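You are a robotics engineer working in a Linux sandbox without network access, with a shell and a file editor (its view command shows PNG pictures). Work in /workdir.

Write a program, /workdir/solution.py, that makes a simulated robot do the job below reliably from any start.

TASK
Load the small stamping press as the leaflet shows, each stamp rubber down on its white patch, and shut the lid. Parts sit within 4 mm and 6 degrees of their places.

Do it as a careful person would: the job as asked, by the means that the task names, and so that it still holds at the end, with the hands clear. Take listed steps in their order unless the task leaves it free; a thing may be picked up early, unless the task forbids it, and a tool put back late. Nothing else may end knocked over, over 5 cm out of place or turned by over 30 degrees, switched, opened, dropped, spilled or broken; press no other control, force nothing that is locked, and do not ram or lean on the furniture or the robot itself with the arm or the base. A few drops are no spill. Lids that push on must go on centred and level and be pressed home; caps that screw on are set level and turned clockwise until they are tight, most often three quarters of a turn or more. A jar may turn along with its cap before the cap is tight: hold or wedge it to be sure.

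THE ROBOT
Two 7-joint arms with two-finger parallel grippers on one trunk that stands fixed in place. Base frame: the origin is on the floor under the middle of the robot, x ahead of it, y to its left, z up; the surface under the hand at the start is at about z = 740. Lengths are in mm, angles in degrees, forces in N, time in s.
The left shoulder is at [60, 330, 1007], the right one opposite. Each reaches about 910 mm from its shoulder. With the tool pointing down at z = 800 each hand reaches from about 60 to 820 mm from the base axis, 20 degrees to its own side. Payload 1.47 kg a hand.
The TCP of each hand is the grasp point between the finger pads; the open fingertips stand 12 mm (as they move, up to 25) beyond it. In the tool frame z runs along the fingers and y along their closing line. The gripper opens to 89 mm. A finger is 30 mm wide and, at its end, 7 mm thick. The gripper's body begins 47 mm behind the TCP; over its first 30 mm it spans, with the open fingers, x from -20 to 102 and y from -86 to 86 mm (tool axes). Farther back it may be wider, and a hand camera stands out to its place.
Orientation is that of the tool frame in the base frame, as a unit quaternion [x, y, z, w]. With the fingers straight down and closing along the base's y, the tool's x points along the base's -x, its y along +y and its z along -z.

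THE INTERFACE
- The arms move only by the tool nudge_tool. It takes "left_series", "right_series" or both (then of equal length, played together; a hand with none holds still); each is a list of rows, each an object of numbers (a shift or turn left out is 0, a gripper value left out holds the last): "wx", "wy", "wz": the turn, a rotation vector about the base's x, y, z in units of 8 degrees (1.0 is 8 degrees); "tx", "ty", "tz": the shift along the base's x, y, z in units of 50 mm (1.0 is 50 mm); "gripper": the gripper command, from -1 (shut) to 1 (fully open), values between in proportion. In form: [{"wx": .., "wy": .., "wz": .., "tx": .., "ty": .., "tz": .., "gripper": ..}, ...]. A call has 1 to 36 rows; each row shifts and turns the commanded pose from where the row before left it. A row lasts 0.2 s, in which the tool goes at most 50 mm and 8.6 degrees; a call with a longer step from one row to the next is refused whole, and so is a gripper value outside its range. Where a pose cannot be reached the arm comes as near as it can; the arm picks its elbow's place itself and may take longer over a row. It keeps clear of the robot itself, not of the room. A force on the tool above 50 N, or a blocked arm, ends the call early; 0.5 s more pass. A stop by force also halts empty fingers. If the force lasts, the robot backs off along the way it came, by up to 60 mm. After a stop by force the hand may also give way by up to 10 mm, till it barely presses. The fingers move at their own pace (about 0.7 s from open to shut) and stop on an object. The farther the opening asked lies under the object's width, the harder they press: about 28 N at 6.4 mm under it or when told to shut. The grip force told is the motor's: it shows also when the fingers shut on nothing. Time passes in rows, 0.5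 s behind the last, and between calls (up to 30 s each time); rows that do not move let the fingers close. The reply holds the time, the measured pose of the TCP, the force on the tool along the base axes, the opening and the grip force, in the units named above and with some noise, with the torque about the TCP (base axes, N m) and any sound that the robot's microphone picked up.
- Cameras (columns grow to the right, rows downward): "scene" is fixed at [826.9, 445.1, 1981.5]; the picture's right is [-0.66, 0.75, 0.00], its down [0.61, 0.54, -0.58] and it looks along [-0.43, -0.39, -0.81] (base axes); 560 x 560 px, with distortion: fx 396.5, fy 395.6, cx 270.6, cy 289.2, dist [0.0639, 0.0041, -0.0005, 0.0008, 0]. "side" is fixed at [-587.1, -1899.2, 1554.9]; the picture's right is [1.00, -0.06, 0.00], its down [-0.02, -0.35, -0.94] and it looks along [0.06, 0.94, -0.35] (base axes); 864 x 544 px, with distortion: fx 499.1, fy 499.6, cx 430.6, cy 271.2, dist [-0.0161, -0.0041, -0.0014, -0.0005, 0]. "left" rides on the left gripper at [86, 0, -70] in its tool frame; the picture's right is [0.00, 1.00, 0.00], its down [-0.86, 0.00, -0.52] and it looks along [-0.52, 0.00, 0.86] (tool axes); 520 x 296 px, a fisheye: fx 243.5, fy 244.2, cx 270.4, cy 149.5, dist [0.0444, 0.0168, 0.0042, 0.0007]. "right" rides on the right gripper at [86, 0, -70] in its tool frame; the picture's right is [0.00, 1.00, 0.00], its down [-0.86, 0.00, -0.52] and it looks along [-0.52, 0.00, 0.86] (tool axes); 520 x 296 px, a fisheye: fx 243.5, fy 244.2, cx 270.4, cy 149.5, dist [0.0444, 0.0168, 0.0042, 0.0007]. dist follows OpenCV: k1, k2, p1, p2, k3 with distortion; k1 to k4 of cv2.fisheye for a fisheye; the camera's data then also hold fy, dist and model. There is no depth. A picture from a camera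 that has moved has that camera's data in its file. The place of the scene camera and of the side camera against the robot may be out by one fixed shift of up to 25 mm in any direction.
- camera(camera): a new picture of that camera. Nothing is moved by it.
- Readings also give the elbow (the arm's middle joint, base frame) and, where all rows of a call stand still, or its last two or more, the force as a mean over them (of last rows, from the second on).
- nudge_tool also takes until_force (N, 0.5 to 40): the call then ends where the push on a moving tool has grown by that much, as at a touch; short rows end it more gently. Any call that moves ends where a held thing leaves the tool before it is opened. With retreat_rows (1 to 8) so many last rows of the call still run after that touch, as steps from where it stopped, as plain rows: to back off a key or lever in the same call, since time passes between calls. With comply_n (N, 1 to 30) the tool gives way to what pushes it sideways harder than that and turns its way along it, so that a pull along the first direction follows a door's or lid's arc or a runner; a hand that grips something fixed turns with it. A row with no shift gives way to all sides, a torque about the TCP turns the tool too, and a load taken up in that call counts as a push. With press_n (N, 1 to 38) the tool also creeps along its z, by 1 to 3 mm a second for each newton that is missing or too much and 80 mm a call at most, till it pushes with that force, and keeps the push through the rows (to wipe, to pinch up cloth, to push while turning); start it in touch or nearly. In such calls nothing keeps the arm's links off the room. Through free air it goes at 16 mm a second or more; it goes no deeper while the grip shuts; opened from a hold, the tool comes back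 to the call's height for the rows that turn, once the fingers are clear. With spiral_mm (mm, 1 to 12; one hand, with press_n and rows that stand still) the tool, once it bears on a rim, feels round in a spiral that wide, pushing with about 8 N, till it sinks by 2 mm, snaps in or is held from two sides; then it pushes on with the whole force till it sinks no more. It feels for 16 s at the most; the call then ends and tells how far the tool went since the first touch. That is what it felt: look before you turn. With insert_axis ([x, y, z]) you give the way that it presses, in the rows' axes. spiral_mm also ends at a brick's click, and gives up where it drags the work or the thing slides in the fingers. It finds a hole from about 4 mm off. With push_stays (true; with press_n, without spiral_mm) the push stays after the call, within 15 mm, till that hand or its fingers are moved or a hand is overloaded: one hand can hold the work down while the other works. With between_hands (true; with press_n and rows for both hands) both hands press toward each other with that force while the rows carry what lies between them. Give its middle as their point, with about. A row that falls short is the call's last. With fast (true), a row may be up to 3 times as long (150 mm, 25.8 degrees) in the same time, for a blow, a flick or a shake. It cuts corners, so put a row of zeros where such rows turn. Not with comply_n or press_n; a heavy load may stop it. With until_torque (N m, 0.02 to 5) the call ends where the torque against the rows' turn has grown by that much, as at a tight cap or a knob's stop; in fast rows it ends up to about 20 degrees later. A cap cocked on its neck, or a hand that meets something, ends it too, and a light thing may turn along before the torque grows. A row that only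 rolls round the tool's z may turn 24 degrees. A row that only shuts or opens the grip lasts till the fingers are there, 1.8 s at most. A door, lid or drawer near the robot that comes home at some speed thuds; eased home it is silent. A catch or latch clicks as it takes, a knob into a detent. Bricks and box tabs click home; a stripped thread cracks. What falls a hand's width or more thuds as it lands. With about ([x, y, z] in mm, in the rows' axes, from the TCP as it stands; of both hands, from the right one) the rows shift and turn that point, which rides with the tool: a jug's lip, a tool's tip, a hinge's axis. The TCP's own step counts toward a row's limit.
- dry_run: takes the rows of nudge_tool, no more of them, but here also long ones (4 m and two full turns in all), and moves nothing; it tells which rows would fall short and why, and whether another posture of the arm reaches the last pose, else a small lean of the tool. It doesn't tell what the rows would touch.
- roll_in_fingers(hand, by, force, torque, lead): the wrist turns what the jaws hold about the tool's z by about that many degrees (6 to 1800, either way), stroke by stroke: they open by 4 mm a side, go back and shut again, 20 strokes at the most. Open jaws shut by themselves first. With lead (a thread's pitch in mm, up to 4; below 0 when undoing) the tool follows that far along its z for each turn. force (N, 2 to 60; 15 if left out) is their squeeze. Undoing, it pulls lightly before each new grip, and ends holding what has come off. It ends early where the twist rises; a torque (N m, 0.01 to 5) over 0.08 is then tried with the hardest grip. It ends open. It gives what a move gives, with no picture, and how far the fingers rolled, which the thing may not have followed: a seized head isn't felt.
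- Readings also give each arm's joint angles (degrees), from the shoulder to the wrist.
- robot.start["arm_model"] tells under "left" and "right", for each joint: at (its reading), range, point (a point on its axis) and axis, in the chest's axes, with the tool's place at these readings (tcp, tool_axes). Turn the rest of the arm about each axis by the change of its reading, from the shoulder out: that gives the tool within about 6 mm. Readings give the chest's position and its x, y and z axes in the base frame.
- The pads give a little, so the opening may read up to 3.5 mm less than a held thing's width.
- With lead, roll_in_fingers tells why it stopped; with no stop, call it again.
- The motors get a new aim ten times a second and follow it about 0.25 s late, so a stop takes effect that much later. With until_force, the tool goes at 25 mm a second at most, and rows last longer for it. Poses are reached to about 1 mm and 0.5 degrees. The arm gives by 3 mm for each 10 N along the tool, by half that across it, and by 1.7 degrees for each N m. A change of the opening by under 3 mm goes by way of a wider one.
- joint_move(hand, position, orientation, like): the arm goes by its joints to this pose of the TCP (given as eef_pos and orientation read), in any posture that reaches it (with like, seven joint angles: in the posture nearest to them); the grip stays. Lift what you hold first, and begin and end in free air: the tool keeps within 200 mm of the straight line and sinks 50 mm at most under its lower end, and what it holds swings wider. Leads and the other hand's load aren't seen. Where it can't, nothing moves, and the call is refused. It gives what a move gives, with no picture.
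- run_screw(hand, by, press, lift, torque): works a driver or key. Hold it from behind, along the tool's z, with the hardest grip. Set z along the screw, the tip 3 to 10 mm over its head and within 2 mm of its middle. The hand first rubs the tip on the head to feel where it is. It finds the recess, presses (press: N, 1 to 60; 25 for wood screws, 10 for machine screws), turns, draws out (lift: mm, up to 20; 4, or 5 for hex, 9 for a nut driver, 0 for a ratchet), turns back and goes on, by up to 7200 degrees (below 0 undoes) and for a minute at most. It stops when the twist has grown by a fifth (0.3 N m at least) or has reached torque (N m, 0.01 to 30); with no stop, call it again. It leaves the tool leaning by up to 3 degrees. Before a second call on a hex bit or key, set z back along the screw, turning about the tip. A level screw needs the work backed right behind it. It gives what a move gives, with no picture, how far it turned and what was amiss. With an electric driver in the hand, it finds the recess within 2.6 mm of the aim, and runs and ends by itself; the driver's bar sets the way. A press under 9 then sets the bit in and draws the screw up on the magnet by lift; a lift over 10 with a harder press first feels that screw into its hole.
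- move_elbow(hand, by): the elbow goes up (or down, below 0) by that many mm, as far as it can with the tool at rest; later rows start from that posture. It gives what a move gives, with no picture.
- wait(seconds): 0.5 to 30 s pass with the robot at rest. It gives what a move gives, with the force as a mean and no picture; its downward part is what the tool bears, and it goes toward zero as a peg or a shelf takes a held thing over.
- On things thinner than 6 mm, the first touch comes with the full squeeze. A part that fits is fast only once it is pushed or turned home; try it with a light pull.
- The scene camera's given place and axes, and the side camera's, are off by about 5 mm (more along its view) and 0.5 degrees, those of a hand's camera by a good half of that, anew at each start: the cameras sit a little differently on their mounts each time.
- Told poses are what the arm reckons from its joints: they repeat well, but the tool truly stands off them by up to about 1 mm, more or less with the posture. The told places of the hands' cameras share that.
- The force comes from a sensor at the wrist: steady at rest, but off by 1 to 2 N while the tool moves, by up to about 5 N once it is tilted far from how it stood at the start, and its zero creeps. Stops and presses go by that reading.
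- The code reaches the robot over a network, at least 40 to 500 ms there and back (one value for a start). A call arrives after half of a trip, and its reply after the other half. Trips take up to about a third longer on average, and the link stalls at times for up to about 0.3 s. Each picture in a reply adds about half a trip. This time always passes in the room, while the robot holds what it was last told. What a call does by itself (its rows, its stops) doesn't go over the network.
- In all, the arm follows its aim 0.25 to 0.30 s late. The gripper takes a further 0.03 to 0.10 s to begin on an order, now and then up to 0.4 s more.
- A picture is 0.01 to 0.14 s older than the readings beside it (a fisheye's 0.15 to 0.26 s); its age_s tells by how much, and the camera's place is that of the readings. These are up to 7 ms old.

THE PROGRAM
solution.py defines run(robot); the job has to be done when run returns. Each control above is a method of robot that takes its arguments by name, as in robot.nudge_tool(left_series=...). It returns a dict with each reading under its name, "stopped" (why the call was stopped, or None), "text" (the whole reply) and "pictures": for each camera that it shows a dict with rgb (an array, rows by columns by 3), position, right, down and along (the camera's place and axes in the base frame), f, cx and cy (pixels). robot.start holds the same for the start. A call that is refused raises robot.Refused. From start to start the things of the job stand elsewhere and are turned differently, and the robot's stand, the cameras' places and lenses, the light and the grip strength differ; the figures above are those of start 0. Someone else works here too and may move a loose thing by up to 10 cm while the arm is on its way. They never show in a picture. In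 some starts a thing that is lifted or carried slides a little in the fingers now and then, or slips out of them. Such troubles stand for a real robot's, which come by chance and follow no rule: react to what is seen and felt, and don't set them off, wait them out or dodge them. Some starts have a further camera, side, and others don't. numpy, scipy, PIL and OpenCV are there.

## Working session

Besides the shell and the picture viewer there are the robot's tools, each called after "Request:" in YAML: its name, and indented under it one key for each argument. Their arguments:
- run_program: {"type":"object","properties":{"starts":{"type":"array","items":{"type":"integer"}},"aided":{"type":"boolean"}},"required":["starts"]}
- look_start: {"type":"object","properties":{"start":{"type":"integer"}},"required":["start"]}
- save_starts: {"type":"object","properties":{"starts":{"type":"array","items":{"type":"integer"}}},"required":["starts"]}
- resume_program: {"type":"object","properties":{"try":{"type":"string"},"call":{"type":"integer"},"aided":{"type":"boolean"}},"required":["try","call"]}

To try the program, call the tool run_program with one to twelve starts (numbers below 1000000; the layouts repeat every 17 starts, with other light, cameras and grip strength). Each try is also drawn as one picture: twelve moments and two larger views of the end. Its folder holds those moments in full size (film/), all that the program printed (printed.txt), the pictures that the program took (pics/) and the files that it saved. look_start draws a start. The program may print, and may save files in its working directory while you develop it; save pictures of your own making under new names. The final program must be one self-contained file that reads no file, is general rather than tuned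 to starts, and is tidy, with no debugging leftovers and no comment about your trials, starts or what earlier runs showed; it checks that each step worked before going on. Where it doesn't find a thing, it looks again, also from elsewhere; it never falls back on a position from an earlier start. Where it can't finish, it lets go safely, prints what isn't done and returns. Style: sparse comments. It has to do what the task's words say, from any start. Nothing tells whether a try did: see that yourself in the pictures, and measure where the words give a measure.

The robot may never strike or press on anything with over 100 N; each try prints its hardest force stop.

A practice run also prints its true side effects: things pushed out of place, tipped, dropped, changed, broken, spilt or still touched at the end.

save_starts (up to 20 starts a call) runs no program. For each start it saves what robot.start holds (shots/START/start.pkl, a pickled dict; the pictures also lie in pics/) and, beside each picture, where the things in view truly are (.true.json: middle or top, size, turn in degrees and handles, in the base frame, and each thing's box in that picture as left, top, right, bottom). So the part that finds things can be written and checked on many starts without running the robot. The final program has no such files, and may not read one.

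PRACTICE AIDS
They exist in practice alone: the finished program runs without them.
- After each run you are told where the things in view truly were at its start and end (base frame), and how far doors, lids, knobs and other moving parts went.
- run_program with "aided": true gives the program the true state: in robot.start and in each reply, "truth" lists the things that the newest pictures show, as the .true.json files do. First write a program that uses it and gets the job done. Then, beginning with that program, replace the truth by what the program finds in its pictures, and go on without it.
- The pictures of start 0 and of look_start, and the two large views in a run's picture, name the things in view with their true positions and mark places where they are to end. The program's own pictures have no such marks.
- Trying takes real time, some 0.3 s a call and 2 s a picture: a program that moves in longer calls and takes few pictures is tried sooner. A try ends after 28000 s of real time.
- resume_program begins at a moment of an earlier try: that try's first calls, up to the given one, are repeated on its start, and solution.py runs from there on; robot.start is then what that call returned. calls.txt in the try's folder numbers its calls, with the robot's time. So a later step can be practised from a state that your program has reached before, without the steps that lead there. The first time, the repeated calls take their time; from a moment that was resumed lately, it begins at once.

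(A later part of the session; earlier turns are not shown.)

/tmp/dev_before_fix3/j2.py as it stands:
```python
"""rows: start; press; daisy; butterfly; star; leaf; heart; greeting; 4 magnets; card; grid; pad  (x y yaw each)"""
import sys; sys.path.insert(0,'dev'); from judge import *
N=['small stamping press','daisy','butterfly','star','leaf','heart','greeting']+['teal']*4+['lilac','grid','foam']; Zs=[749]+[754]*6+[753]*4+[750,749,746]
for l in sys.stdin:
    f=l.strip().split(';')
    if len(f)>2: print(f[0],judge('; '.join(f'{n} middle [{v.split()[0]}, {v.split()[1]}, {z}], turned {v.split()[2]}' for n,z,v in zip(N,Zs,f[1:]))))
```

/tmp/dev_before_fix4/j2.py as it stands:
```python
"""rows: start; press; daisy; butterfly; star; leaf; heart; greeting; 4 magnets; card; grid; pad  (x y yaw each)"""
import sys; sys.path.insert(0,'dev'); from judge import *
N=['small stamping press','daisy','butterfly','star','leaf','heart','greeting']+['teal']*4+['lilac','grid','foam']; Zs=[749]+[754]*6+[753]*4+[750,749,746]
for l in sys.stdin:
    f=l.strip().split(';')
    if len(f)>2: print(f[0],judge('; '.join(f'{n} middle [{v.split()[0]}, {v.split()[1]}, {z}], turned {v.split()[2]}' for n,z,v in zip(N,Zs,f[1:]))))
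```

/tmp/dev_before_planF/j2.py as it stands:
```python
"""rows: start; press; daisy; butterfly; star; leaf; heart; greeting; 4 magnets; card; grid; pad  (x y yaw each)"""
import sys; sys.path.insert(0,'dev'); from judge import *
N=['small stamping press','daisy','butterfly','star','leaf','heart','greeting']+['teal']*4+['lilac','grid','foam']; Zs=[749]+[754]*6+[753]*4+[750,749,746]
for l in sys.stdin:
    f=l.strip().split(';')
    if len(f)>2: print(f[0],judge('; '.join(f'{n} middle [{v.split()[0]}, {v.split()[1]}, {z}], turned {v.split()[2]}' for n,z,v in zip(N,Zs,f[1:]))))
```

Request:
run_program:
  starts: [1100,1101,1102,1103,1104,1105,1106,1107,1108,1109,1110,1111]
  aided: false

```text
start 1100: the program ran to its end; ended at 1182 s after 649 calls; force stops 0; side effects: none; picture: runs/088_start1100/film.png
truly, at the start (base frame, mm): small stamping press middle [604.0, -25.0, 749.0], turned 148.0 degrees; daisy rubber stamp middle [745.0, 362.0, 752.0], turned 90.0 degrees; butterfly rubber stamp middle [745.0, 298.0, 752.0], turned 90.0 degrees; star rubber stamp middle [747.0, 234.0, 752.0], turned 90.0 degrees; leaf rubber stamp middle [678.0, 370.0, 752.0], turned 90.0 degrees; heart rubber stamp middle [678.0, 322.0, 752.0], turned 90.0 degrees; greeting rubber stamp middle [678.0, 248.0, 752.0], turned 90.0 degrees; teal magnet middle [685.0, 167.0, 744.0], turned -113.0 degrees; teal magnet middle [825.0, 398.0, 744.0], turned 10.0 degrees; teal magnet middle [524.0, 368.0, 749.0], turned -140.0 degrees; teal magnet middle [395.0, 282.0, 744.0], turned -171.0 degrees; lilac card panel middle [666.0, -291.0, 803.0], turned -81.0 degrees; magnetic grid sheet middle [672.0, -331.0, 820.0], turned -81.0 degrees; thick foam pad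 middle [678.0, -370.0, 820.0], turned 99.0 degrees; small press lid middle [443.0, 76.0, 760.0], turned to 178.0 degrees (shut 0.0, open 178.0); stamp board middle [660.0, 300.0, 744.0], turned -90.0 degrees
truly, at the end (base frame, mm): small stamping press middle [604.0, -25.0, 749.0], turned 148.0 degrees; daisy rubber stamp middle [628.0, -69.0, 754.0], turned -32.0 degrees; butterfly rubber stamp middle [577.0, -52.0, 754.0], turned -46.0 degrees; star rubber stamp middle [603.0, -7.0, 754.0], turned -31.0 degrees; leaf rubber stamp middle [670.0, -26.0, 754.0], turned -11.0 degrees; heart rubber stamp middle [641.0, -8.0, 754.0], turned -31.0 degrees; greeting rubber stamp middle [660.0, 30.0, 754.0], turned -31.0 degrees; teal magnet middle [607.0, -110.0, 753.0], turned -31.0 degrees; teal magnet middle [553.0, -26.0, 753.0], turned 58.0 degrees; teal magnet middle [601.0, 51.0, 753.0], turned -121.0 degrees; teal magnet middle [560.0, -81.0, 753.0], turned 149.0 degrees; lilac card panel middle [631.0, -21.0, 750.0], turned 148.0 degrees; magnetic grid sheet middle [607.0, -28.0, 749.0], turned 148.0 degrees; thick foam pad middle [608.0, -27.0, 746.0], turned 148.0 degrees; small press lid middle [608.0, -28.0, 761.0], turned to -0.2 degrees (shut 0.0, open 178.0); press leaflet middle [908.0, -41.0, 873.0], turned -88.0 degrees
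truly, parts that move: small press lid turns from 0 (shut) to 178 (open) degrees: 178 at the start, -0.2 to 178 on the way, -0.2 at the end
The press is loaded and shut.

start 1101: the program ran to its end; ended at 1081 s after 710 calls; force stops 0; side effects: none; picture: runs/088_start1101/film.png
truly, at the start (base frame, mm): small stamping press middle [589.0, -37.0, 749.0], turned 122.0 degrees; daisy rubber stamp middle [695.0, 362.0, 752.0], turned 90.0 degrees; butterfly rubber stamp middle [695.0, 298.0, 752.0], turned 90.0 degrees; star rubber stamp middle [696.0, 234.0, 752.0], turned 90.0 degrees; leaf rubber stamp middle [628.0, 370.0, 752.0], turned 90.0 degrees; heart rubber stamp middle [627.0, 322.0, 752.0], turned 90.0 degrees; greeting rubber stamp middle [628.0, 248.0, 752.0], turned 90.0 degrees; teal magnet middle [706.0, 423.0, 746.0], turned -171.0 degrees; teal magnet middle [385.0, 242.0, 744.0], turned -19.0 degrees; teal magnet middle [475.0, 304.0, 744.0], turned -86.0 degrees; teal magnet middle [606.0, 445.0, 744.0], turned 50.0 degrees; lilac card panel middle [646.0, -293.0, 803.0], turned -102.0 degrees; magnetic grid sheet middle [637.0, -332.0, 820.0], turned -102.0 degrees; thick foam pad middle [629.0, -372.0, 820.0], turned 78.0 degrees; small press lid middle [488.0, 124.0, 760.0], turned to 178.0 degrees (shut 0.0, open 178.0); stamp board middle [610.0, 300.0, 744.0], turned -90.0 degrees
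truly, at the end (base frame, mm): small stamping press middle [589.0, -37.0, 749.0], turned 122.0 degrees; daisy rubber stamp middle [591.0, -85.0, 754.0], turned -58.0 degrees; butterfly rubber stamp middle [554.0, -50.0, 754.0], turned -73.0 degrees; star rubber stamp middle [595.0, -22.0, 754.0], turned -58.0 degrees; leaf rubber stamp middle [647.0, -67.0, 754.0], turned -38.0 degrees; heart rubber stamp middle [630.0, -37.0, 754.0], turned -57.0 degrees; greeting rubber stamp middle [663.0, -13.0, 754.0], turned -58.0 degrees; teal magnet middle [620.0, 33.0, 753.0], turned -148.0 degrees; teal magnet middle [555.0, -115.0, 753.0], turned -58.0 degrees; teal magnet middle [542.0, -15.0, 753.0], turned -148.0 degrees; teal magnet middle [524.0, -67.0, 753.0], turned 122.0 degrees; lilac card panel middle [615.0, -45.0, 750.0], turned 122.0 degrees; magnetic grid sheet middle [591.0, -40.0, 749.0], turned 122.0 degrees; thick foam pad middle [592.0, -40.0, 746.0], turned 122.0 degrees; small press lid middle [591.0, -41.0, 761.0], turned to -0.2 degrees (shut 0.0, open 178.0); press leaflet middle [852.0, 1.0, 873.0], turned -89.0 degrees
truly, parts that move: small press lid turns from 0 (shut) to 178 (open) degrees: 178 at the start, -0.2 to 178 on the way, -0.2 at the end
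The press is loaded and shut.

start 1102: the program ran to its end; ended at 1258 s after 771 calls; force stops 0; side effects: none; picture: runs/088_start1102/film.png
truly, at the start (base frame, mm): small stamping press middle [517.0, -57.0, 749.0], turned 106.0 degrees; daisy rubber stamp middle [695.0, 362.0, 752.0], turned 90.0 degrees; butterfly rubber stamp middle [695.0, 298.0, 752.0], turned 90.0 degrees; star rubber stamp middle [696.0, 234.0, 752.0], turned 90.0 degrees; leaf rubber stamp middle [628.0, 370.0, 752.0], turned 90.0 degrees; heart rubber stamp middle [627.0, 322.0, 752.0], turned 90.0 degrees; greeting rubber stamp middle [628.0, 248.0, 752.0], turned 90.0 degrees; teal magnet middle [432.0, 222.0, 744.0], turned 162.0 degrees; teal magnet middle [757.0, 316.0, 744.0], turned -126.0 degrees; teal magnet middle [552.0, 287.0, 752.0], turned -168.0 degrees; teal magnet middle [489.0, 284.0, 752.0], turned 50.0 degrees; lilac card panel middle [579.0, -277.0, 803.0], turned -90.0 degrees; magnetic grid sheet middle [578.0, -317.0, 820.0], turned -90.0 degrees; thick foam pad middle [578.0, -357.0, 820.0], turned 90.0 degrees; stamp board middle [610.0, 300.0, 744.0], turned -90.0 degrees; small press lid middle [464.0, 125.0, 760.0], turned to 178.0 degrees (shut 0.0, open 178.0)
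truly, at the end (base frame, mm): small stamping press middle [517.0, -57.0, 749.0], turned 107.0 degrees; daisy rubber stamp middle [507.0, -105.0, 754.0], turned -73.0 degrees; butterfly rubber stamp middle [479.0, -60.0, 754.0], turned -88.0 degrees; star rubber stamp middle [527.0, -44.0, 754.0], turned -72.0 degrees; leaf rubber stamp middle [565.0, -101.0, 754.0], turned -52.0 degrees; heart rubber stamp middle [556.0, -68.0, 754.0], turned -72.0 degrees; greeting rubber stamp middle [596.0, -52.0, 754.0], turned -73.0 degrees; teal magnet middle [565.0, 3.0, 753.0], turned -163.0 degrees; teal magnet middle [464.0, -123.0, 753.0], turned -73.0 degrees; teal magnet middle [478.0, -23.0, 753.0], turned -163.0 degrees; teal magnet middle [448.0, -70.0, 753.0], turned 107.0 degrees; lilac card panel middle [540.0, -72.0, 750.0], turned 107.0 degrees; magnetic grid sheet middle [517.0, -61.0, 749.0], turned 107.0 degrees; thick foam pad middle [517.0, -60.0, 746.0], turned 107.0 degrees; small press lid middle [518.0, -61.0, 761.0], turned to -0.2 degrees (shut 0.0, open 178.0); sheet holder middle [578.0, -317.0, 756.0], turned -90.0 degrees
truly, parts that move: small press lid turns from 0 (shut) to 178 (open) degrees: 178 at the start, -0.2 to 178 on the way, -0.2 at the end
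The press is loaded and shut.

start 1103: the program ran to its end; ended at 1489 s after 842 calls; force stops 0; side effects: none; picture: runs/088_start1103/film.png
truly, at the start (base frame, mm): small stamping press middle [562.0, -157.0, 749.0], turned 82.0 degrees; daisy rubber stamp middle [695.0, 262.0, 752.0], turned 90.0 degrees; butterfly rubber stamp middle [695.0, 198.0, 752.0], turned 90.0 degrees; star rubber stamp middle [696.0, 134.0, 752.0], turned 90.0 degrees; leaf rubber stamp middle [628.0, 270.0, 752.0], turned 90.0 degrees; heart rubber stamp middle [627.0, 222.0, 752.0], turned 90.0 degrees; greeting rubber stamp middle [628.0, 148.0, 752.0], turned 90.0 degrees; teal magnet middle [801.0, 213.0, 744.0], turned -4.0 degrees; teal magnet middle [538.0, 250.0, 752.0], turned -36.0 degrees; teal magnet middle [698.0, 320.0, 749.0], turned -60.0 degrees; teal magnet middle [467.0, 241.0, 746.0], turned -100.0 degrees; lilac card panel middle [596.0, -393.0, 803.0], turned -81.0 degrees; magnetic grid sheet middle [602.0, -433.0, 820.0], turned -81.0 degrees; thick foam pad middle [608.0, -472.0, 820.0], turned 99.0 degrees; stamp board middle [610.0, 200.0, 744.0], turned -90.0 degrees; small press lid middle [589.0, 31.0, 760.0], turned to 178.0 degrees (shut 0.0, open 178.0)
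truly, at the end (base frame, mm): small stamping press middle [562.0, -156.0, 749.0], turned 82.0 degrees; daisy rubber stamp middle [532.0, -195.0, 754.0], turned -97.0 degrees; butterfly rubber stamp middle [527.0, -142.0, 754.0], turned -113.0 degrees; star rubber stamp middle [577.0, -148.0, 754.0], turned -98.0 degrees; leaf rubber stamp middle [586.0, -217.0, 754.0], turned -77.0 degrees; heart rubber stamp middle [593.0, -181.0, 754.0], turned -98.0 degrees; greeting rubber stamp middle [635.0, -185.0, 754.0], turned -98.0 degrees; teal magnet middle [495.0, -139.0, 753.0], turned 82.0 degrees; teal magnet middle [541.0, -110.0, 753.0], turned -8.0 degrees; teal magnet middle [486.0, -193.0, 753.0], turned -98.0 degrees; teal magnet middle [631.0, -122.0, 753.0], turned 172.0 degrees; lilac card panel middle [577.0, -180.0, 750.0], turned 82.0 degrees; magnetic grid sheet middle [562.0, -160.0, 749.0], turned 82.0 degrees; thick foam pad middle [562.0, -159.0, 746.0], turned 82.0 degrees; small press lid middle [561.0, -161.0, 761.0], turned to -0.2 degrees (shut 0.0, open 178.0); press leaflet middle [860.0, -81.0, 873.0], turned -93.0 degrees
truly, parts that move: small press lid turns from 0 (shut) to 178 (open) degrees: 178 at the start, -0.2 to 178 on the way, -0.2 at the end
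The press is loaded and shut.

start 1104: the program ran to its end; ended at 1421 s after 857 calls; force stops 0; side effects: none; picture: runs/088_start1104/film.png
truly, at the start (base frame, mm): small stamping press middle [448.0, -65.0, 749.0], turned 74.0 degrees; daisy rubber stamp middle [695.0, 312.0, 752.0], turned 90.0 degrees; butterfly rubber stamp middle [695.0, 248.0, 752.0], turned 90.0 degrees; star rubber stamp middle [696.0, 184.0, 752.0], turned 90.0 degrees; leaf rubber stamp middle [628.0, 320.0, 752.0], turned 90.0 degrees; heart rubber stamp middle [627.0, 272.0, 752.0], turned 90.0 degrees; greeting rubber stamp middle [628.0, 198.0, 752.0], turned 90.0 degrees; teal magnet middle [594.0, 246.0, 752.0], turned -94.0 degrees; teal magnet middle [645.0, -36.0, 744.0], turned -112.0 degrees; teal magnet middle [539.0, 395.0, 744.0], turned -12.0 degrees; teal magnet middle [637.0, 137.0, 749.0], turned -156.0 degrees; lilac card panel middle [620.0, -346.0, 803.0], turned -95.0 degrees; magnetic grid sheet middle [617.0, -386.0, 820.0], turned -95.0 degrees; thick foam pad middle [613.0, -426.0, 820.0], turned 85.0 degrees; small press lid middle [499.0, 117.0, 760.0], turned to 178.0 degrees (shut 0.0, open 178.0); stamp board middle [610.0, 250.0, 744.0], turned -90.0 degrees
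truly, at the end (base frame, mm): small stamping press middle [446.0, -64.0, 749.0], turned 75.0 degrees; daisy rubber stamp middle [410.0, -100.0, 754.0], turned -105.0 degrees; butterfly rubber stamp middle [413.0, -48.0, 754.0], turned -120.0 degrees; star rubber stamp middle [460.0, -59.0, 754.0], turned -105.0 degrees; leaf rubber stamp middle [464.0, -127.0, 754.0], turned -85.0 degrees; heart rubber stamp middle [473.0, -95.0, 754.0], turned -104.0 degrees; greeting rubber stamp middle [515.0, -104.0, 754.0], turned -105.0 degrees; teal magnet middle [431.0, -17.0, 753.0], turned -15.0 degrees; teal magnet middle [366.0, -93.0, 753.0], turned -105.0 degrees; teal magnet middle [381.0, -39.0, 753.0], turned 75.0 degrees; teal magnet middle [518.0, -40.0, 753.0], turned 165.0 degrees; lilac card panel middle [458.0, -90.0, 750.0], turned 75.0 degrees; magnetic grid sheet middle [445.0, -68.0, 749.0], turned 75.0 degrees; thick foam pad middle [445.0, -67.0, 746.0], turned 75.0 degrees; small press lid middle [445.0, -69.0, 761.0], turned to -0.2 degrees (shut 0.0, open 178.0); stamp board middle [610.0, 251.0, 744.0], turned -90.0 degrees
truly, parts that move: small press lid turns from 0 (shut) to 178 (open) degrees: 178 at the start, -0.2 to 178 on the way, -0.2 at the end
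The press is loaded and shut.

start 1105: the program ran to its end; ended at 935 s after 603 calls; force stops 0; side effects: none; picture: runs/088_start1105/film.png
truly, at the start (base frame, mm): small stamping press middle [484.0, 15.0, 749.0], turned 122.0 degrees; daisy rubber stamp middle [695.0, 362.0, 752.0], turned 90.0 degrees; butterfly rubber stamp middle [695.0, 298.0, 752.0], turned 90.0 degrees; star rubber stamp middle [696.0, 234.0, 752.0], turned 90.0 degrees; leaf rubber stamp middle [628.0, 370.0, 752.0], turned 90.0 degrees; heart rubber stamp middle [627.0, 322.0, 752.0], turned 90.0 degrees; greeting rubber stamp middle [628.0, 248.0, 752.0], turned 90.0 degrees; teal magnet middle [599.0, 461.0, 744.0], turned -16.0 degrees; teal magnet middle [710.0, 146.0, 744.0], turned -157.0 degrees; teal magnet middle [531.0, 410.0, 751.0], turned 55.0 degrees; teal magnet middle [775.0, 287.0, 744.0], turned -21.0 degrees; lilac card panel middle [619.0, -277.0, 803.0], turned -98.0 degrees; magnetic grid sheet middle [613.0, -316.0, 820.0], turned -98.0 degrees; thick foam pad middle [608.0, -356.0, 820.0], turned 82.0 degrees; small press lid middle [384.0, 176.0, 760.0], turned to 178.0 degrees (shut 0.0, open 178.0); sheet holder middle [613.0, -316.0, 756.0], turned -98.0 degrees
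truly, at the end (base frame, mm): small stamping press middle [484.0, 15.0, 749.0], turned 122.0 degrees; daisy rubber stamp middle [486.0, -35.0, 754.0], turned -58.0 degrees; butterfly rubber stamp middle [448.0, 2.0, 754.0], turned -72.0 degrees; star rubber stamp middle [490.0, 30.0, 754.0], turned -59.0 degrees; leaf rubber stamp middle [543.0, -16.0, 754.0], turned -37.0 degrees; heart rubber stamp middle [526.0, 14.0, 754.0], turned -58.0 degrees; greeting rubber stamp middle [559.0, 39.0, 754.0], turned -58.0 degrees; teal magnet middle [438.0, 37.0, 753.0], turned 32.0 degrees; teal magnet middle [421.0, -15.0, 753.0], turned -58.0 degrees; teal magnet middle [514.0, 85.0, 753.0], turned 32.0 degrees; teal magnet middle [450.0, -62.0, 753.0], turned -58.0 degrees; lilac card panel middle [511.0, 6.0, 750.0], turned 122.0 degrees; magnetic grid sheet middle [486.0, 11.0, 749.0], turned 122.0 degrees; thick foam pad middle [486.0, 13.0, 746.0], turned 122.0 degrees; small press lid middle [487.0, 11.0, 761.0], turned to -0.2 degrees (shut 0.0, open 178.0); stamp board middle [610.0, 300.0, 744.0], turned -90.0 degrees
truly, parts that move: small press lid turns from 0 (shut) to 178 (open) degrees: 178 at the start, -0.2 to 178 on the way, -0.2 at the end
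The press is loaded and shut.

start 1106: the program ran to its end; ended at 1006 s after 596 calls; force stops 0; side effects: none; picture: runs/088_start1106/film.png
truly, at the start (base frame, mm): small stamping press middle [651.0, 10.0, 749.0], turned 151.0 degrees; daisy rubber stamp middle [745.0, 362.0, 752.0], turned 90.0 degrees; butterfly rubber stamp middle [745.0, 298.0, 752.0], turned 90.0 degrees; star rubber stamp middle [746.0, 234.0, 752.0], turned 90.0 degrees; leaf rubber stamp middle [678.0, 370.0, 752.0], turned 90.0 degrees; heart rubber stamp middle [677.0, 322.0, 752.0], turned 90.0 degrees; greeting rubber stamp middle [678.0, 248.0, 752.0], turned 90.0 degrees; teal magnet middle [695.0, 438.0, 744.0], turned -176.0 degrees; teal magnet middle [804.0, 289.0, 744.0], turned 93.0 degrees; teal magnet middle [511.0, 318.0, 744.0], turned 170.0 degrees; teal magnet middle [562.0, 440.0, 744.0], turned -29.0 degrees; lilac card panel middle [636.0, -300.0, 803.0], turned -86.0 degrees; magnetic grid sheet middle [639.0, -340.0, 820.0], turned -86.0 degrees; thick foam pad middle [642.0, -380.0, 820.0], turned 94.0 degrees; small press lid middle [486.0, 103.0, 760.0], turned to 178.0 degrees (shut 0.0, open 178.0); stamp board middle [660.0, 300.0, 744.0], turned -90.0 degrees
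truly, at the end (base frame, mm): small stamping press middle [651.0, 10.0, 749.0], turned 151.0 degrees; daisy rubber stamp middle [677.0, -33.0, 754.0], turned -29.0 degrees; butterfly rubber stamp middle [625.0, -19.0, 754.0], turned -44.0 degrees; star rubber stamp middle [649.0, 26.0, 754.0], turned -29.0 degrees; leaf rubber stamp middle [716.0, 12.0, 754.0], turned -9.0 degrees; heart rubber stamp middle [687.0, 30.0, 754.0], turned -29.0 degrees; greeting rubber stamp middle [704.0, 68.0, 754.0], turned -29.0 degrees; teal magnet middle [659.0, -74.0, 753.0], turned 151.0 degrees; teal magnet middle [644.0, 85.0, 753.0], turned 61.0 degrees; teal magnet middle [600.0, 6.0, 753.0], turned -119.0 degrees; teal magnet middle [611.0, -49.0, 753.0], turned -28.0 degrees; lilac card panel middle [679.0, 15.0, 750.0], turned 151.0 degrees; magnetic grid sheet middle [655.0, 8.0, 749.0], turned 151.0 degrees; thick foam pad middle [655.0, 7.0, 746.0], turned 151.0 degrees; small press lid middle [655.0, 7.0, 761.0], turned to -0.2 degrees (shut 0.0, open 178.0); press leaflet middle [905.0, 15.0, 873.0], turned -90.0 degrees
truly, parts that move: small press lid turns from 0 (shut) to 178 (open) degrees: 178 at the start, -0.2 to 178 on the way, -0.2 at the end
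The press is loaded and shut.

start 1107: the program ran to its end; ended at 1569 s after 833 calls; force stops 0; side effects: none; picture: runs/088_start1107/film.png
truly, at the start (base frame, mm): small stamping press middle [616.0, -42.0, 749.0], turned 89.0 degrees; daisy rubber stamp middle [695.0, 362.0, 752.0], turned 90.0 degrees; butterfly rubber stamp middle [695.0, 298.0, 752.0], turned 90.0 degrees; star rubber stamp middle [697.0, 234.0, 752.0], turned 90.0 degrees; leaf rubber stamp middle [628.0, 370.0, 752.0], turned 90.0 degrees; heart rubber stamp middle [628.0, 322.0, 752.0], turned 90.0 degrees; greeting rubber stamp middle [628.0, 248.0, 752.0], turned 90.0 degrees; teal magnet middle [712.0, 426.0, 744.0], turned -147.0 degrees; teal magnet middle [765.0, 394.0, 744.0], turned 95.0 degrees; teal magnet middle [779.0, 452.0, 744.0], turned -35.0 degrees; teal magnet middle [459.0, 56.0, 744.0], turned 54.0 degrees; lilac card panel middle [601.0, -279.0, 803.0], turned -108.0 degrees; magnetic grid sheet middle [589.0, -317.0, 820.0], turned -108.0 degrees; thick foam pad middle [577.0, -355.0, 820.0], turned 72.0 degrees; stamp board middle [610.0, 300.0, 744.0], turned -90.0 degrees; small press lid middle [619.0, 148.0, 760.0], turned to 178.0 degrees (shut 0.0, open 178.0)
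truly, at the end (base frame, mm): small stamping press middle [616.0, -41.0, 749.0], turned 89.0 degrees; daisy rubber stamp middle [591.0, -84.0, 754.0], turned -91.0 degrees; butterfly rubber stamp middle [579.0, -33.0, 754.0], turned -105.0 degrees; star rubber stamp middle [628.0, -33.0, 754.0], turned -90.0 degrees; leaf rubber stamp middle [648.0, -99.0, 754.0], turned -71.0 degrees; heart rubber stamp middle [649.0, -64.0, 754.0], turned -90.0 degrees; greeting rubber stamp middle [691.0, -61.0, 754.0], turned -91.0 degrees; teal magnet middle [544.0, -89.0, 753.0], turned -90.0 degrees; teal magnet middle [679.0, 1.0, 753.0], turned 0.0 degrees; teal magnet middle [546.0, -34.0, 753.0], turned -90.0 degrees; teal magnet middle [587.0, 2.0, 753.0], turned -1.0 degrees; lilac card panel middle [632.0, -63.0, 750.0], turned 89.0 degrees; magnetic grid sheet middle [615.0, -45.0, 749.0], turned 89.0 degrees; thick foam pad middle [615.0, -45.0, 746.0], turned 89.0 degrees; small press lid middle [616.0, -46.0, 761.0], turned to -0.2 degrees (shut 0.0, open 178.0); press leaflet middle [850.0, 46.0, 873.0], turned -90.0 degrees
truly, parts that move: small press lid turns from 0 (shut) to 178 (open) degrees: 178 at the start, -0.2 to 178 on the way, -0.2 at the end
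The press is loaded and shut.

start 1108: the program ran to its end; ended at 1103 s after 601 calls; force stops 0; side effects: none; picture: runs/088_start1108/film.png
truly, at the start (base frame, mm): small stamping press middle [501.0, -25.0, 749.0], turned 129.0 degrees; daisy rubber stamp middle [695.0, 362.0, 752.0], turned 90.0 degrees; butterfly rubber stamp middle [695.0, 298.0, 752.0], turned 90.0 degrees; star rubber stamp middle [696.0, 234.0, 752.0], turned 90.0 degrees; leaf rubber stamp middle [628.0, 370.0, 752.0], turned 90.0 degrees; heart rubber stamp middle [627.0, 322.0, 752.0], turned 90.0 degrees; greeting rubber stamp middle [628.0, 248.0, 752.0], turned 90.0 degrees; teal magnet middle [472.0, 434.0, 744.0], turned 150.0 degrees; teal magnet middle [580.0, 421.0, 744.0], turned -23.0 degrees; teal magnet middle [698.0, 107.0, 744.0], turned -117.0 degrees; teal magnet middle [438.0, 375.0, 744.0], turned -105.0 degrees; lilac card panel middle [581.0, -286.0, 803.0], turned -93.0 degrees; magnetic grid sheet middle [579.0, -326.0, 820.0], turned -93.0 degrees; thick foam pad middle [577.0, -366.0, 820.0], turned 87.0 degrees; small press lid middle [382.0, 122.0, 760.0], turned to 178.0 degrees (shut 0.0, open 178.0); sheet holder middle [579.0, -326.0, 756.0], turned -93.0 degrees
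truly, at the end (base frame, mm): small stamping press middle [501.0, -25.0, 749.0], turned 129.0 degrees; daisy rubber stamp middle [509.0, -74.0, 754.0], turned -51.0 degrees; butterfly rubber stamp middle [467.0, -42.0, 754.0], turned -66.0 degrees; star rubber stamp middle [504.0, -10.0, 754.0], turned -51.0 degrees; leaf rubber stamp middle [564.0, -47.0, 754.0], turned -30.0 degrees; heart rubber stamp middle [542.0, -22.0, 754.0], turned -51.0 degrees; greeting rubber stamp middle [572.0, 8.0, 754.0], turned -51.0 degrees; teal magnet middle [477.0, -106.0, 753.0], turned 129.0 degrees; teal magnet middle [442.0, -64.0, 753.0], turned -51.0 degrees; teal magnet middle [523.0, 47.0, 753.0], turned -141.0 degrees; teal magnet middle [454.0, -8.0, 753.0], turned -141.0 degrees; lilac card panel middle [529.0, -30.0, 750.0], turned 129.0 degrees; magnetic grid sheet middle [503.0, -28.0, 749.0], turned 129.0 degrees; thick foam pad middle [503.0, -28.0, 746.0], turned 129.0 degrees; small press lid middle [504.0, -29.0, 761.0], turned to -0.2 degrees (shut 0.0, open 178.0); sheet holder middle [579.0, -326.0, 756.0], turned -93.0 degrees
truly, parts that move: small press lid turns from 0 (shut) to 178 (open) degrees: 178 at the start, -0.2 to 178 on the way, -0.2 at the end
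The press is loaded and shut.

start 1109: the program ran to its end; ended at 920 s after 566 calls; force stops 0; side effects: none; picture: runs/088_start1109/film.png
truly, at the start (base frame, mm): small stamping press middle [579.0, -95.0, 749.0], turned 160.0 degrees; daisy rubber stamp middle [745.0, 262.0, 752.0], turned 90.0 degrees; butterfly rubber stamp middle [745.0, 198.0, 752.0], turned 90.0 degrees; star rubber stamp middle [746.0, 134.0, 752.0], turned 90.0 degrees; leaf rubber stamp middle [678.0, 270.0, 752.0], turned 90.0 degrees; heart rubber stamp middle [677.0, 222.0, 752.0], turned 90.0 degrees; greeting rubber stamp middle [678.0, 148.0, 752.0], turned 90.0 degrees; teal magnet middle [490.0, 216.0, 744.0], turned -36.0 degrees; teal magnet middle [818.0, 175.0, 744.0], turned -98.0 degrees; teal magnet middle [596.0, 347.0, 744.0], turned -79.0 degrees; teal magnet middle [520.0, 339.0, 744.0], turned -15.0 degrees; lilac card panel middle [698.0, -392.0, 803.0], turned -96.0 degrees; magnetic grid sheet middle [693.0, -432.0, 820.0], turned -96.0 degrees; thick foam pad middle [689.0, -472.0, 820.0], turned 84.0 degrees; small press lid middle [400.0, -31.0, 760.0], turned to 178.0 degrees (shut 0.0, open 178.0); stamp board middle [660.0, 200.0, 744.0], turned -90.0 degrees
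truly, at the end (base frame, mm): small stamping press middle [579.0, -95.0, 749.0], turned 160.0 degrees; daisy rubber stamp middle [611.0, -134.0, 754.0], turned -19.0 degrees; butterfly rubber stamp middle [558.0, -129.0, 754.0], turned -35.0 degrees; star rubber stamp middle [573.0, -82.0, 754.0], turned -19.0 degrees; leaf rubber stamp middle [643.0, -84.0, 754.0], turned 0.0 degrees; heart rubber stamp middle [613.0, -71.0, 754.0], turned -19.0 degrees; greeting rubber stamp middle [621.0, -31.0, 754.0], turned -20.0 degrees; teal magnet middle [598.0, -178.0, 753.0], turned -20.0 degrees; teal magnet middle [548.0, -160.0, 753.0], turned 160.0 degrees; teal magnet middle [560.0, -22.0, 753.0], turned -110.0 degrees; teal magnet middle [530.0, -108.0, 753.0], turned 70.0 degrees; lilac card panel middle [605.0, -86.0, 750.0], turned 160.0 degrees; magnetic grid sheet middle [582.0, -98.0, 749.0], turned 160.0 degrees; thick foam pad middle [582.0, -96.0, 746.0], turned 160.0 degrees; small press lid middle [583.0, -97.0, 761.0], turned to -0.2 degrees (shut 0.0, open 178.0); press leaflet middle [911.0, -90.0, 873.0], turned -88.0 degrees
truly, parts that move: small press lid turns from 0 (shut) to 178 (open) degrees: 178 at the start, -0.2 to 178 on the way, -0.2 at the end
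The press is loaded and shut.

start 1110: the program ran to its end; ended at 1288 s after 704 calls; force stops 0; side effects: none; picture: runs/088_start1110/film.png
truly, at the start (base frame, mm): small stamping press middle [678.0, -73.0, 749.0], turned -90.0 degrees; daisy rubber stamp middle [745.0, 262.0, 752.0], turned 90.0 degrees; butterfly rubber stamp middle [745.0, 198.0, 752.0], turned 90.0 degrees; star rubber stamp middle [746.0, 134.0, 752.0], turned 90.0 degrees; leaf rubber stamp middle [678.0, 270.0, 752.0], turned 90.0 degrees; heart rubber stamp middle [677.0, 222.0, 752.0], turned 90.0 degrees; greeting rubber stamp middle [678.0, 148.0, 752.0], turned 90.0 degrees; teal magnet middle [707.0, 355.0, 744.0], turned -148.0 degrees; teal magnet middle [523.0, 306.0, 744.0], turned -122.0 degrees; teal magnet middle [800.0, 170.0, 746.0], turned -96.0 degrees; teal magnet middle [552.0, 90.0, 751.0], turned 95.0 degrees; lilac card panel middle [639.0, -412.0, 803.0], turned -78.0 degrees; magnetic grid sheet middle [648.0, -451.0, 820.0], turned -78.0 degrees; thick foam pad middle [657.0, -490.0, 820.0], turned 102.0 degrees; stamp board middle [660.0, 200.0, 744.0], turned -90.0 degrees; small press lid middle [678.0, -262.0, 760.0], turned to 178.0 degrees (shut 0.0, open 178.0)
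truly, at the end (base frame, mm): small stamping press middle [677.0, -72.0, 749.0], turned -89.0 degrees; daisy rubber stamp middle [701.0, -29.0, 754.0], turned 91.0 degrees; butterfly rubber stamp middle [715.0, -80.0, 754.0], turned 75.0 degrees; star rubber stamp middle [665.0, -82.0, 754.0], turned 91.0 degrees; leaf rubber stamp middle [644.0, -17.0, 754.0], turned 111.0 degrees; heart rubber stamp middle [643.0, -50.0, 754.0], turned 91.0 degrees; greeting rubber stamp middle [602.0, -56.0, 754.0], turned 91.0 degrees; teal magnet middle [747.0, -25.0, 753.0], turned 91.0 degrees; teal magnet middle [748.0, -78.0, 753.0], turned 90.0 degrees; teal magnet middle [615.0, -116.0, 753.0], turned 0.0 degrees; teal magnet middle [705.0, -115.0, 753.0], turned 180.0 degrees; lilac card panel middle [660.0, -51.0, 750.0], turned -89.0 degrees; magnetic grid sheet middle [678.0, -68.0, 749.0], turned -89.0 degrees; thick foam pad middle [677.0, -68.0, 746.0], turned -89.0 degrees; small press lid middle [677.0, -68.0, 761.0], turned to -0.2 degrees (shut 0.0, open 178.0); press leaflet middle [905.0, -85.0, 873.0], turned -90.0 degrees
truly, parts that move: small press lid turns from 0 (shut) to 178 (open) degrees: 178 at the start, -0.2 to 178 on the way, -0.2 at the end; brown carton back bottom flap turns from 90 (shut) to 0 (open) degrees: 0 at the start, 0 to 0 on the way, 0 at the end; brown carton left bottom flap turns from 90 (shut) to 0 (open) degrees: 0 at the start, 0 to 0 on the way, 0 at the end
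The press is loaded and shut.

start 1111: the program ran to its end; ended at 1179 s after 651 calls; force stops 0; side effects: none; picture: runs/088_start1111/film.png
truly, at the start (base frame, mm): small stamping press middle [550.0, -2.0, 749.0], turned 92.0 degrees; daisy rubber stamp middle [745.0, 412.0, 752.0], turned 90.0 degrees; butterfly rubber stamp middle [745.0, 348.0, 752.0], turned 90.0 degrees; star rubber stamp middle [747.0, 284.0, 752.0], turned 90.0 degrees; leaf rubber stamp middle [678.0, 420.0, 752.0], turned 90.0 degrees; heart rubber stamp middle [678.0, 372.0, 752.0], turned 90.0 degrees; greeting rubber stamp middle [678.0, 298.0, 752.0], turned 90.0 degrees; teal magnet middle [619.0, 321.0, 752.0], turned -139.0 degrees; teal magnet middle [682.0, 517.0, 744.0], turned -50.0 degrees; teal magnet middle [581.0, 487.0, 744.0], turned 111.0 degrees; teal magnet middle [699.0, 99.0, 744.0], turned 105.0 degrees; lilac card panel middle [611.0, -245.0, 803.0], turned -67.0 degrees; magnetic grid sheet middle [626.0, -282.0, 820.0], turned -67.0 degrees; thick foam pad middle [642.0, -319.0, 820.0], turned 113.0 degrees; small press lid middle [544.0, 188.0, 760.0], turned to 178.0 degrees (shut 0.0, open 178.0); sheet holder middle [626.0, -282.0, 756.0], turned -67.0 degrees
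truly, at the end (base frame, mm): small stamping press middle [550.0, -2.0, 749.0], turned 92.0 degrees; daisy rubber stamp middle [527.0, -46.0, 754.0], turned -88.0 degrees; butterfly rubber stamp middle [513.0, 5.0, 754.0], turned -102.0 degrees; star rubber stamp middle [565.0, 6.0, 754.0], turned -16.0 degrees; leaf rubber stamp middle [586.0, -57.0, 754.0], turned -67.0 degrees; heart rubber stamp middle [586.0, -23.0, 754.0], turned -87.0 degrees; greeting rubber stamp middle [627.0, -18.0, 754.0], turned -88.0 degrees; teal magnet middle [480.0, 2.0, 753.0], turned -88.0 degrees; teal magnet middle [612.0, 43.0, 753.0], turned 3.0 degrees; teal magnet middle [521.0, 40.0, 753.0], turned -178.0 degrees; teal magnet middle [482.0, -53.0, 753.0], turned 92.0 degrees; lilac card panel middle [569.0, -22.0, 750.0], turned 92.0 degrees; magnetic grid sheet middle [550.0, -6.0, 749.0], turned 92.0 degrees; thick foam pad middle [549.0, -5.0, 746.0], turned 92.0 degrees; small press lid middle [550.0, -7.0, 761.0], turned to -0.2 degrees (shut 0.0, open 178.0); sheet holder middle [626.0, -282.0, 756.0], turned -67.0 degrees
truly, parts that move: small press lid turns from 0 (shut) to 178 (open) degrees: 178 at the start, -0.2 to 178 on the way, -0.2 at the end; brown carton back wall turns from 90 (shut) to 0 (open) degrees: 178 at the start, 178 to 178 on the way, 178 at the end; brown carton left wall turns from 90 (shut) to 0 (open) degrees: 2 at the start, 2 to 2 on the way, 2 at the end
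The press is loaded and shut.
```

```bash
cd /workdir && cat > /tmp/r088.txt <<'E'
1100;604 -25 148;628 -69 -32;577 -52 -46;603 -7 -31;670 -26 -11;641 -8 -31;660 30 -31;607 -110 -31;553 -26 58;601 51 -121;560 -81 149;631 -21 148;607 -28 148;608 -27 148
1101;589 -37 122;591 -85 -58;554 -50 -73;595 -22 -58;647 -67 -38;630 -37 -57;663 -13 -58;620 33 -148;555 -115 -58;542 -15 -148;524 -67 122;615 -45 122;591 -40 122;592 -40 122
1102;517 -57 107;507 -105 -73;479 -60 -88;527 -44 -72;565 -101 -52;556 -68 -72;596 -52 -73;565 3 -163;464 -123 -73;478 -23 -163;448 -70 107;540 -72 107;517 -61 107;517 -60 107
1103;562 -156 82;532 -195 -97;527 -142 -113;577 -148 -98;586 -217 -77;593 -181 -98;635 -185 -98;495 -139 82;541 -110 -8;486 -193 -98;631 -122 172;577 -180 82;562 -160 82;562 -159 82
1104;446 -64 75;410 -100 -105;413 -48 -120;460 -59 -105;464 -127 -85;473 -95 -104;515 -104 -105;431 -17 -15;366 -93 -105;381 -39 75;518 -40 165;458 -90 75;445 -68 75;445 -67 75
1105;484 15 122;486 -35 -58;448 2 -72;490 30 -59;543 -16 -37;526 14 -58;559 39 -58;438 37 32;421 -15 -58;514 85 32;450 -62 -58;511 6 122;486 11 122;486 13 122
1106;651 10 151;677 -33 -29;625 -19 -44;649 26 -29;716 12 -9;687 30 -29;704 68 -29;659 -74 151;644 85 61;600 6 -119;611 -49 -28;679 15 151;655 8 151;655 7 151
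1107;616 -41 89;591 -84 -91;579 -33 -105;628 -33 -90;648 -99 -71;649 -64 -90;691 -61 -91;544 -89 -90;679 1 0;546 -34 -90;587 2 -1;632 -63 89;615 -45 89;615 -45 89
1108;501 -25 129;509 -74 -51;467 -42 -66;504 -10 -51;564 -47 -30;542 -22 -51;572 8 -51;477 -106 129;442 -64 -51;523 47 -141;454 -8 -141;529 -30 129;503 -28 129;503 -28 129
1109;579 -95 160;611 -134 -19;558 -129 -35;573 -82 -19;643 -84 0;613 -71 -19;621 -31 -20;598 -178 -20;548 -160 160;560 -22 -110;530 -108 70;605 -86 160;582 -98 160;582 -96 160
1110;677 -72 -89;701 -29 91;715 -80 75;665 -82 91;644 -17 111;643 -50 91;602 -56 91;747 -25 91;748 -78 90;615 -116 0;705 -115 180;660 -51 -89;678 -68 -89;677 -68 -89
1111;550 -2 92;527 -46 -88;513 5 -102;565 6 -16;586 -57 -67;586 -23 -87;627 -18 -88;480 2 -88;612 43 3;521 40 -178;482 -53 92;569 -22 92;550 -6 92;549 -5 92
E
python3 dev/j2.py < /tmp/r088.txt; cat dev/judge.py; for s in 1100 1101 1102 1103 1104 1105 1106 1107 1108 1109 1110 1111; do echo $s $(grep -c "left the tool" runs/088_start$s/calls.txt); done; head -5 runs/088_start1111/calls.txt; ls runs/088_start1111
```

```text
1100 fo1.0 gr1.1 li0.8 te1.5 te1.8 te1.5 te1.3 st2.1 bu0.7 da0.4 gr1.0 le0.3 he0.3  worst 2.1 mm 1 deg
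1101 fo1.1 gr0.1 li1.0 te1.3 te2.5 te2.4 te1.5 st0.4 bu0.8 da1.7 gr0.9 le0.8 he0.8  worst 2.5 mm 1 deg
1102 fo1.1 gr1.2 li0.6 te1.0 te0.8 te2.4 te1.9 st0.7 bu0.4 da0.9 gr1.2 le1.0 he0.5  worst 2.4 mm 1 deg
1103 fo0.7 gr0.7 li0.3 te1.1 te0.3 te1.1 te1.9 st1.0 bu1.3 da0.5 gr0.7 le1.7 he2.0  worst 2.0 mm 1 deg
1104 fo0.4 gr0.6 li0.6 te1.4 te0.3 te0.3 te0.5 st1.5 bu1.6 da1.3 gr1.6 le0.5 he0.6  worst 1.6 mm 1 deg
1105 fo1.0 gr1.0 li0.5 te0.7 te0.5 te1.6 te2.0 st0.4 bu0.2 da0.4 gr0.1 le0.9 he1.1  worst 2.0 mm 1 deg
1106 fo1.6 gr1.0 li0.6 te0.6 te2.3 te1.7 te1.3 st0.4 bu1.0 da0.7 gr1.1 le1.0 he0.9  worst 2.3 mm 1 deg
1107 fo1.1 gr1.1 li1.6 te2.8 te2.1 te2.9 te1.8 st1.8 bu0.6 da0.2 gr1.1 le1.2 he0.9  worst 2.9 mm 1 deg
1108 fo0.3 gr0.3 li0.6 te0.7 te1.6 te1.7 te0.8 st1.0 bu0.3 da0.3 gr0.4 le1.2 he1.2  worst 1.7 mm 1 deg
1109 fo0.3 gr1.8 li0.7 te2.8 te2.7 te2.0 te1.6 st2.6 bu1.8 da1.3 gr2.5 le1.7 he1.3  worst 2.8 mm 1 deg
1110 fo0.5 gr1.2 li1.4 te2.5 te1.9 te2.0 te1.4 st0.6 bu0.9 da0.8 gr2.6 le2.2 he0.7  worst 2.6 mm 1 deg
1111 fo1.2 gr0.5 li0.9 te1.3 te1.3 te1.6 te1.4 st3.4/y72 bu0.7 da0.2 gr0.6 le0.5 he1.0  worst 3.4 mm 72 deg
"""usage: python3 dev/judge.py < text of the reply ; judges 'truly, at the end' lines"""
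import sys,re,numpy as np
PL=[('teal',-26,87,0),('teal',29,87,0),('teal',63,45,90),('teal',63,-45,90),('star',31.3,5.23,0),('butterfly',29.4,55.3,-15),('daisy',-21.8,42.4,0),('greeting',2.2,-58.3,0),('leaf',-35.2,-15.9,20),('heart',-.9,-16.3,0)]
def R(a): a=np.radians(a); return np.array([[np.cos(a),-np.sin(a)],[np.sin(a),np.cos(a)]])
def wrap(a,p): return (a+p/2)%p-p/2
def judge(line):
    T=[(n.strip(),np.array(eval(p)),float(y)) for n,p,y in re.findall(r'([a-z\- ]+) middle (\[[^\]]*\]), turned (-?[\d.]+)',line)]
    _,c,yaw=[t for t in T if 'stamping press' in t[0]][0]; o=c[:2]+R(yaw)@[-3.5,0]; out=[]; worst=[0,0]
    for n,x,y,a,z,sym in [('foam',0,0,0,746,180),('grid',0,0,0,749,180),('lilac',-18,-18,0,750,360)]+[(n,x-18,y-18,a+180,753 if n=='teal' else 754,180 if n=='teal' else 360) for n,x,y,a in PL]:
        g=np.r_[o+R(yaw)@[x,y],z]; c=[t for t in T if n in t[0]]
        if not c: out.append(n[:2]+'?'); continue
        t=min(c,key=lambda t:np.linalg.norm(t[1]-g)); d=np.linalg.norm(t[1]-g); e=wrap(t[2]-yaw-a,sym)
        out.append(f'{n[:2]}{d:.1f}'+(f'/y{e:.0f}' if abs(e)>2 else '')); worst=np.maximum(worst,(d,abs(e)))
    return ' '.join(out)+f'  worst {worst[0]:.1f} mm {worst[1]:.0f} deg'
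if __name__=='__main__':
    for l in sys.stdin:
        if 'at the end (base' in l: print(judge(l))
1100 0
1101 0
1102 0
1103 0
1104 0
1105 0
1106 0
1107 0
1108 0
1109 0
1110 0
1111 0
1 0.2 s camera
2 0.7 s camera
3 4.6 s joint_move
4 7.0 s joint_move
5 8.3 s wait
calls.txt
film
film.png
pics
printed.txt
solution.py
```

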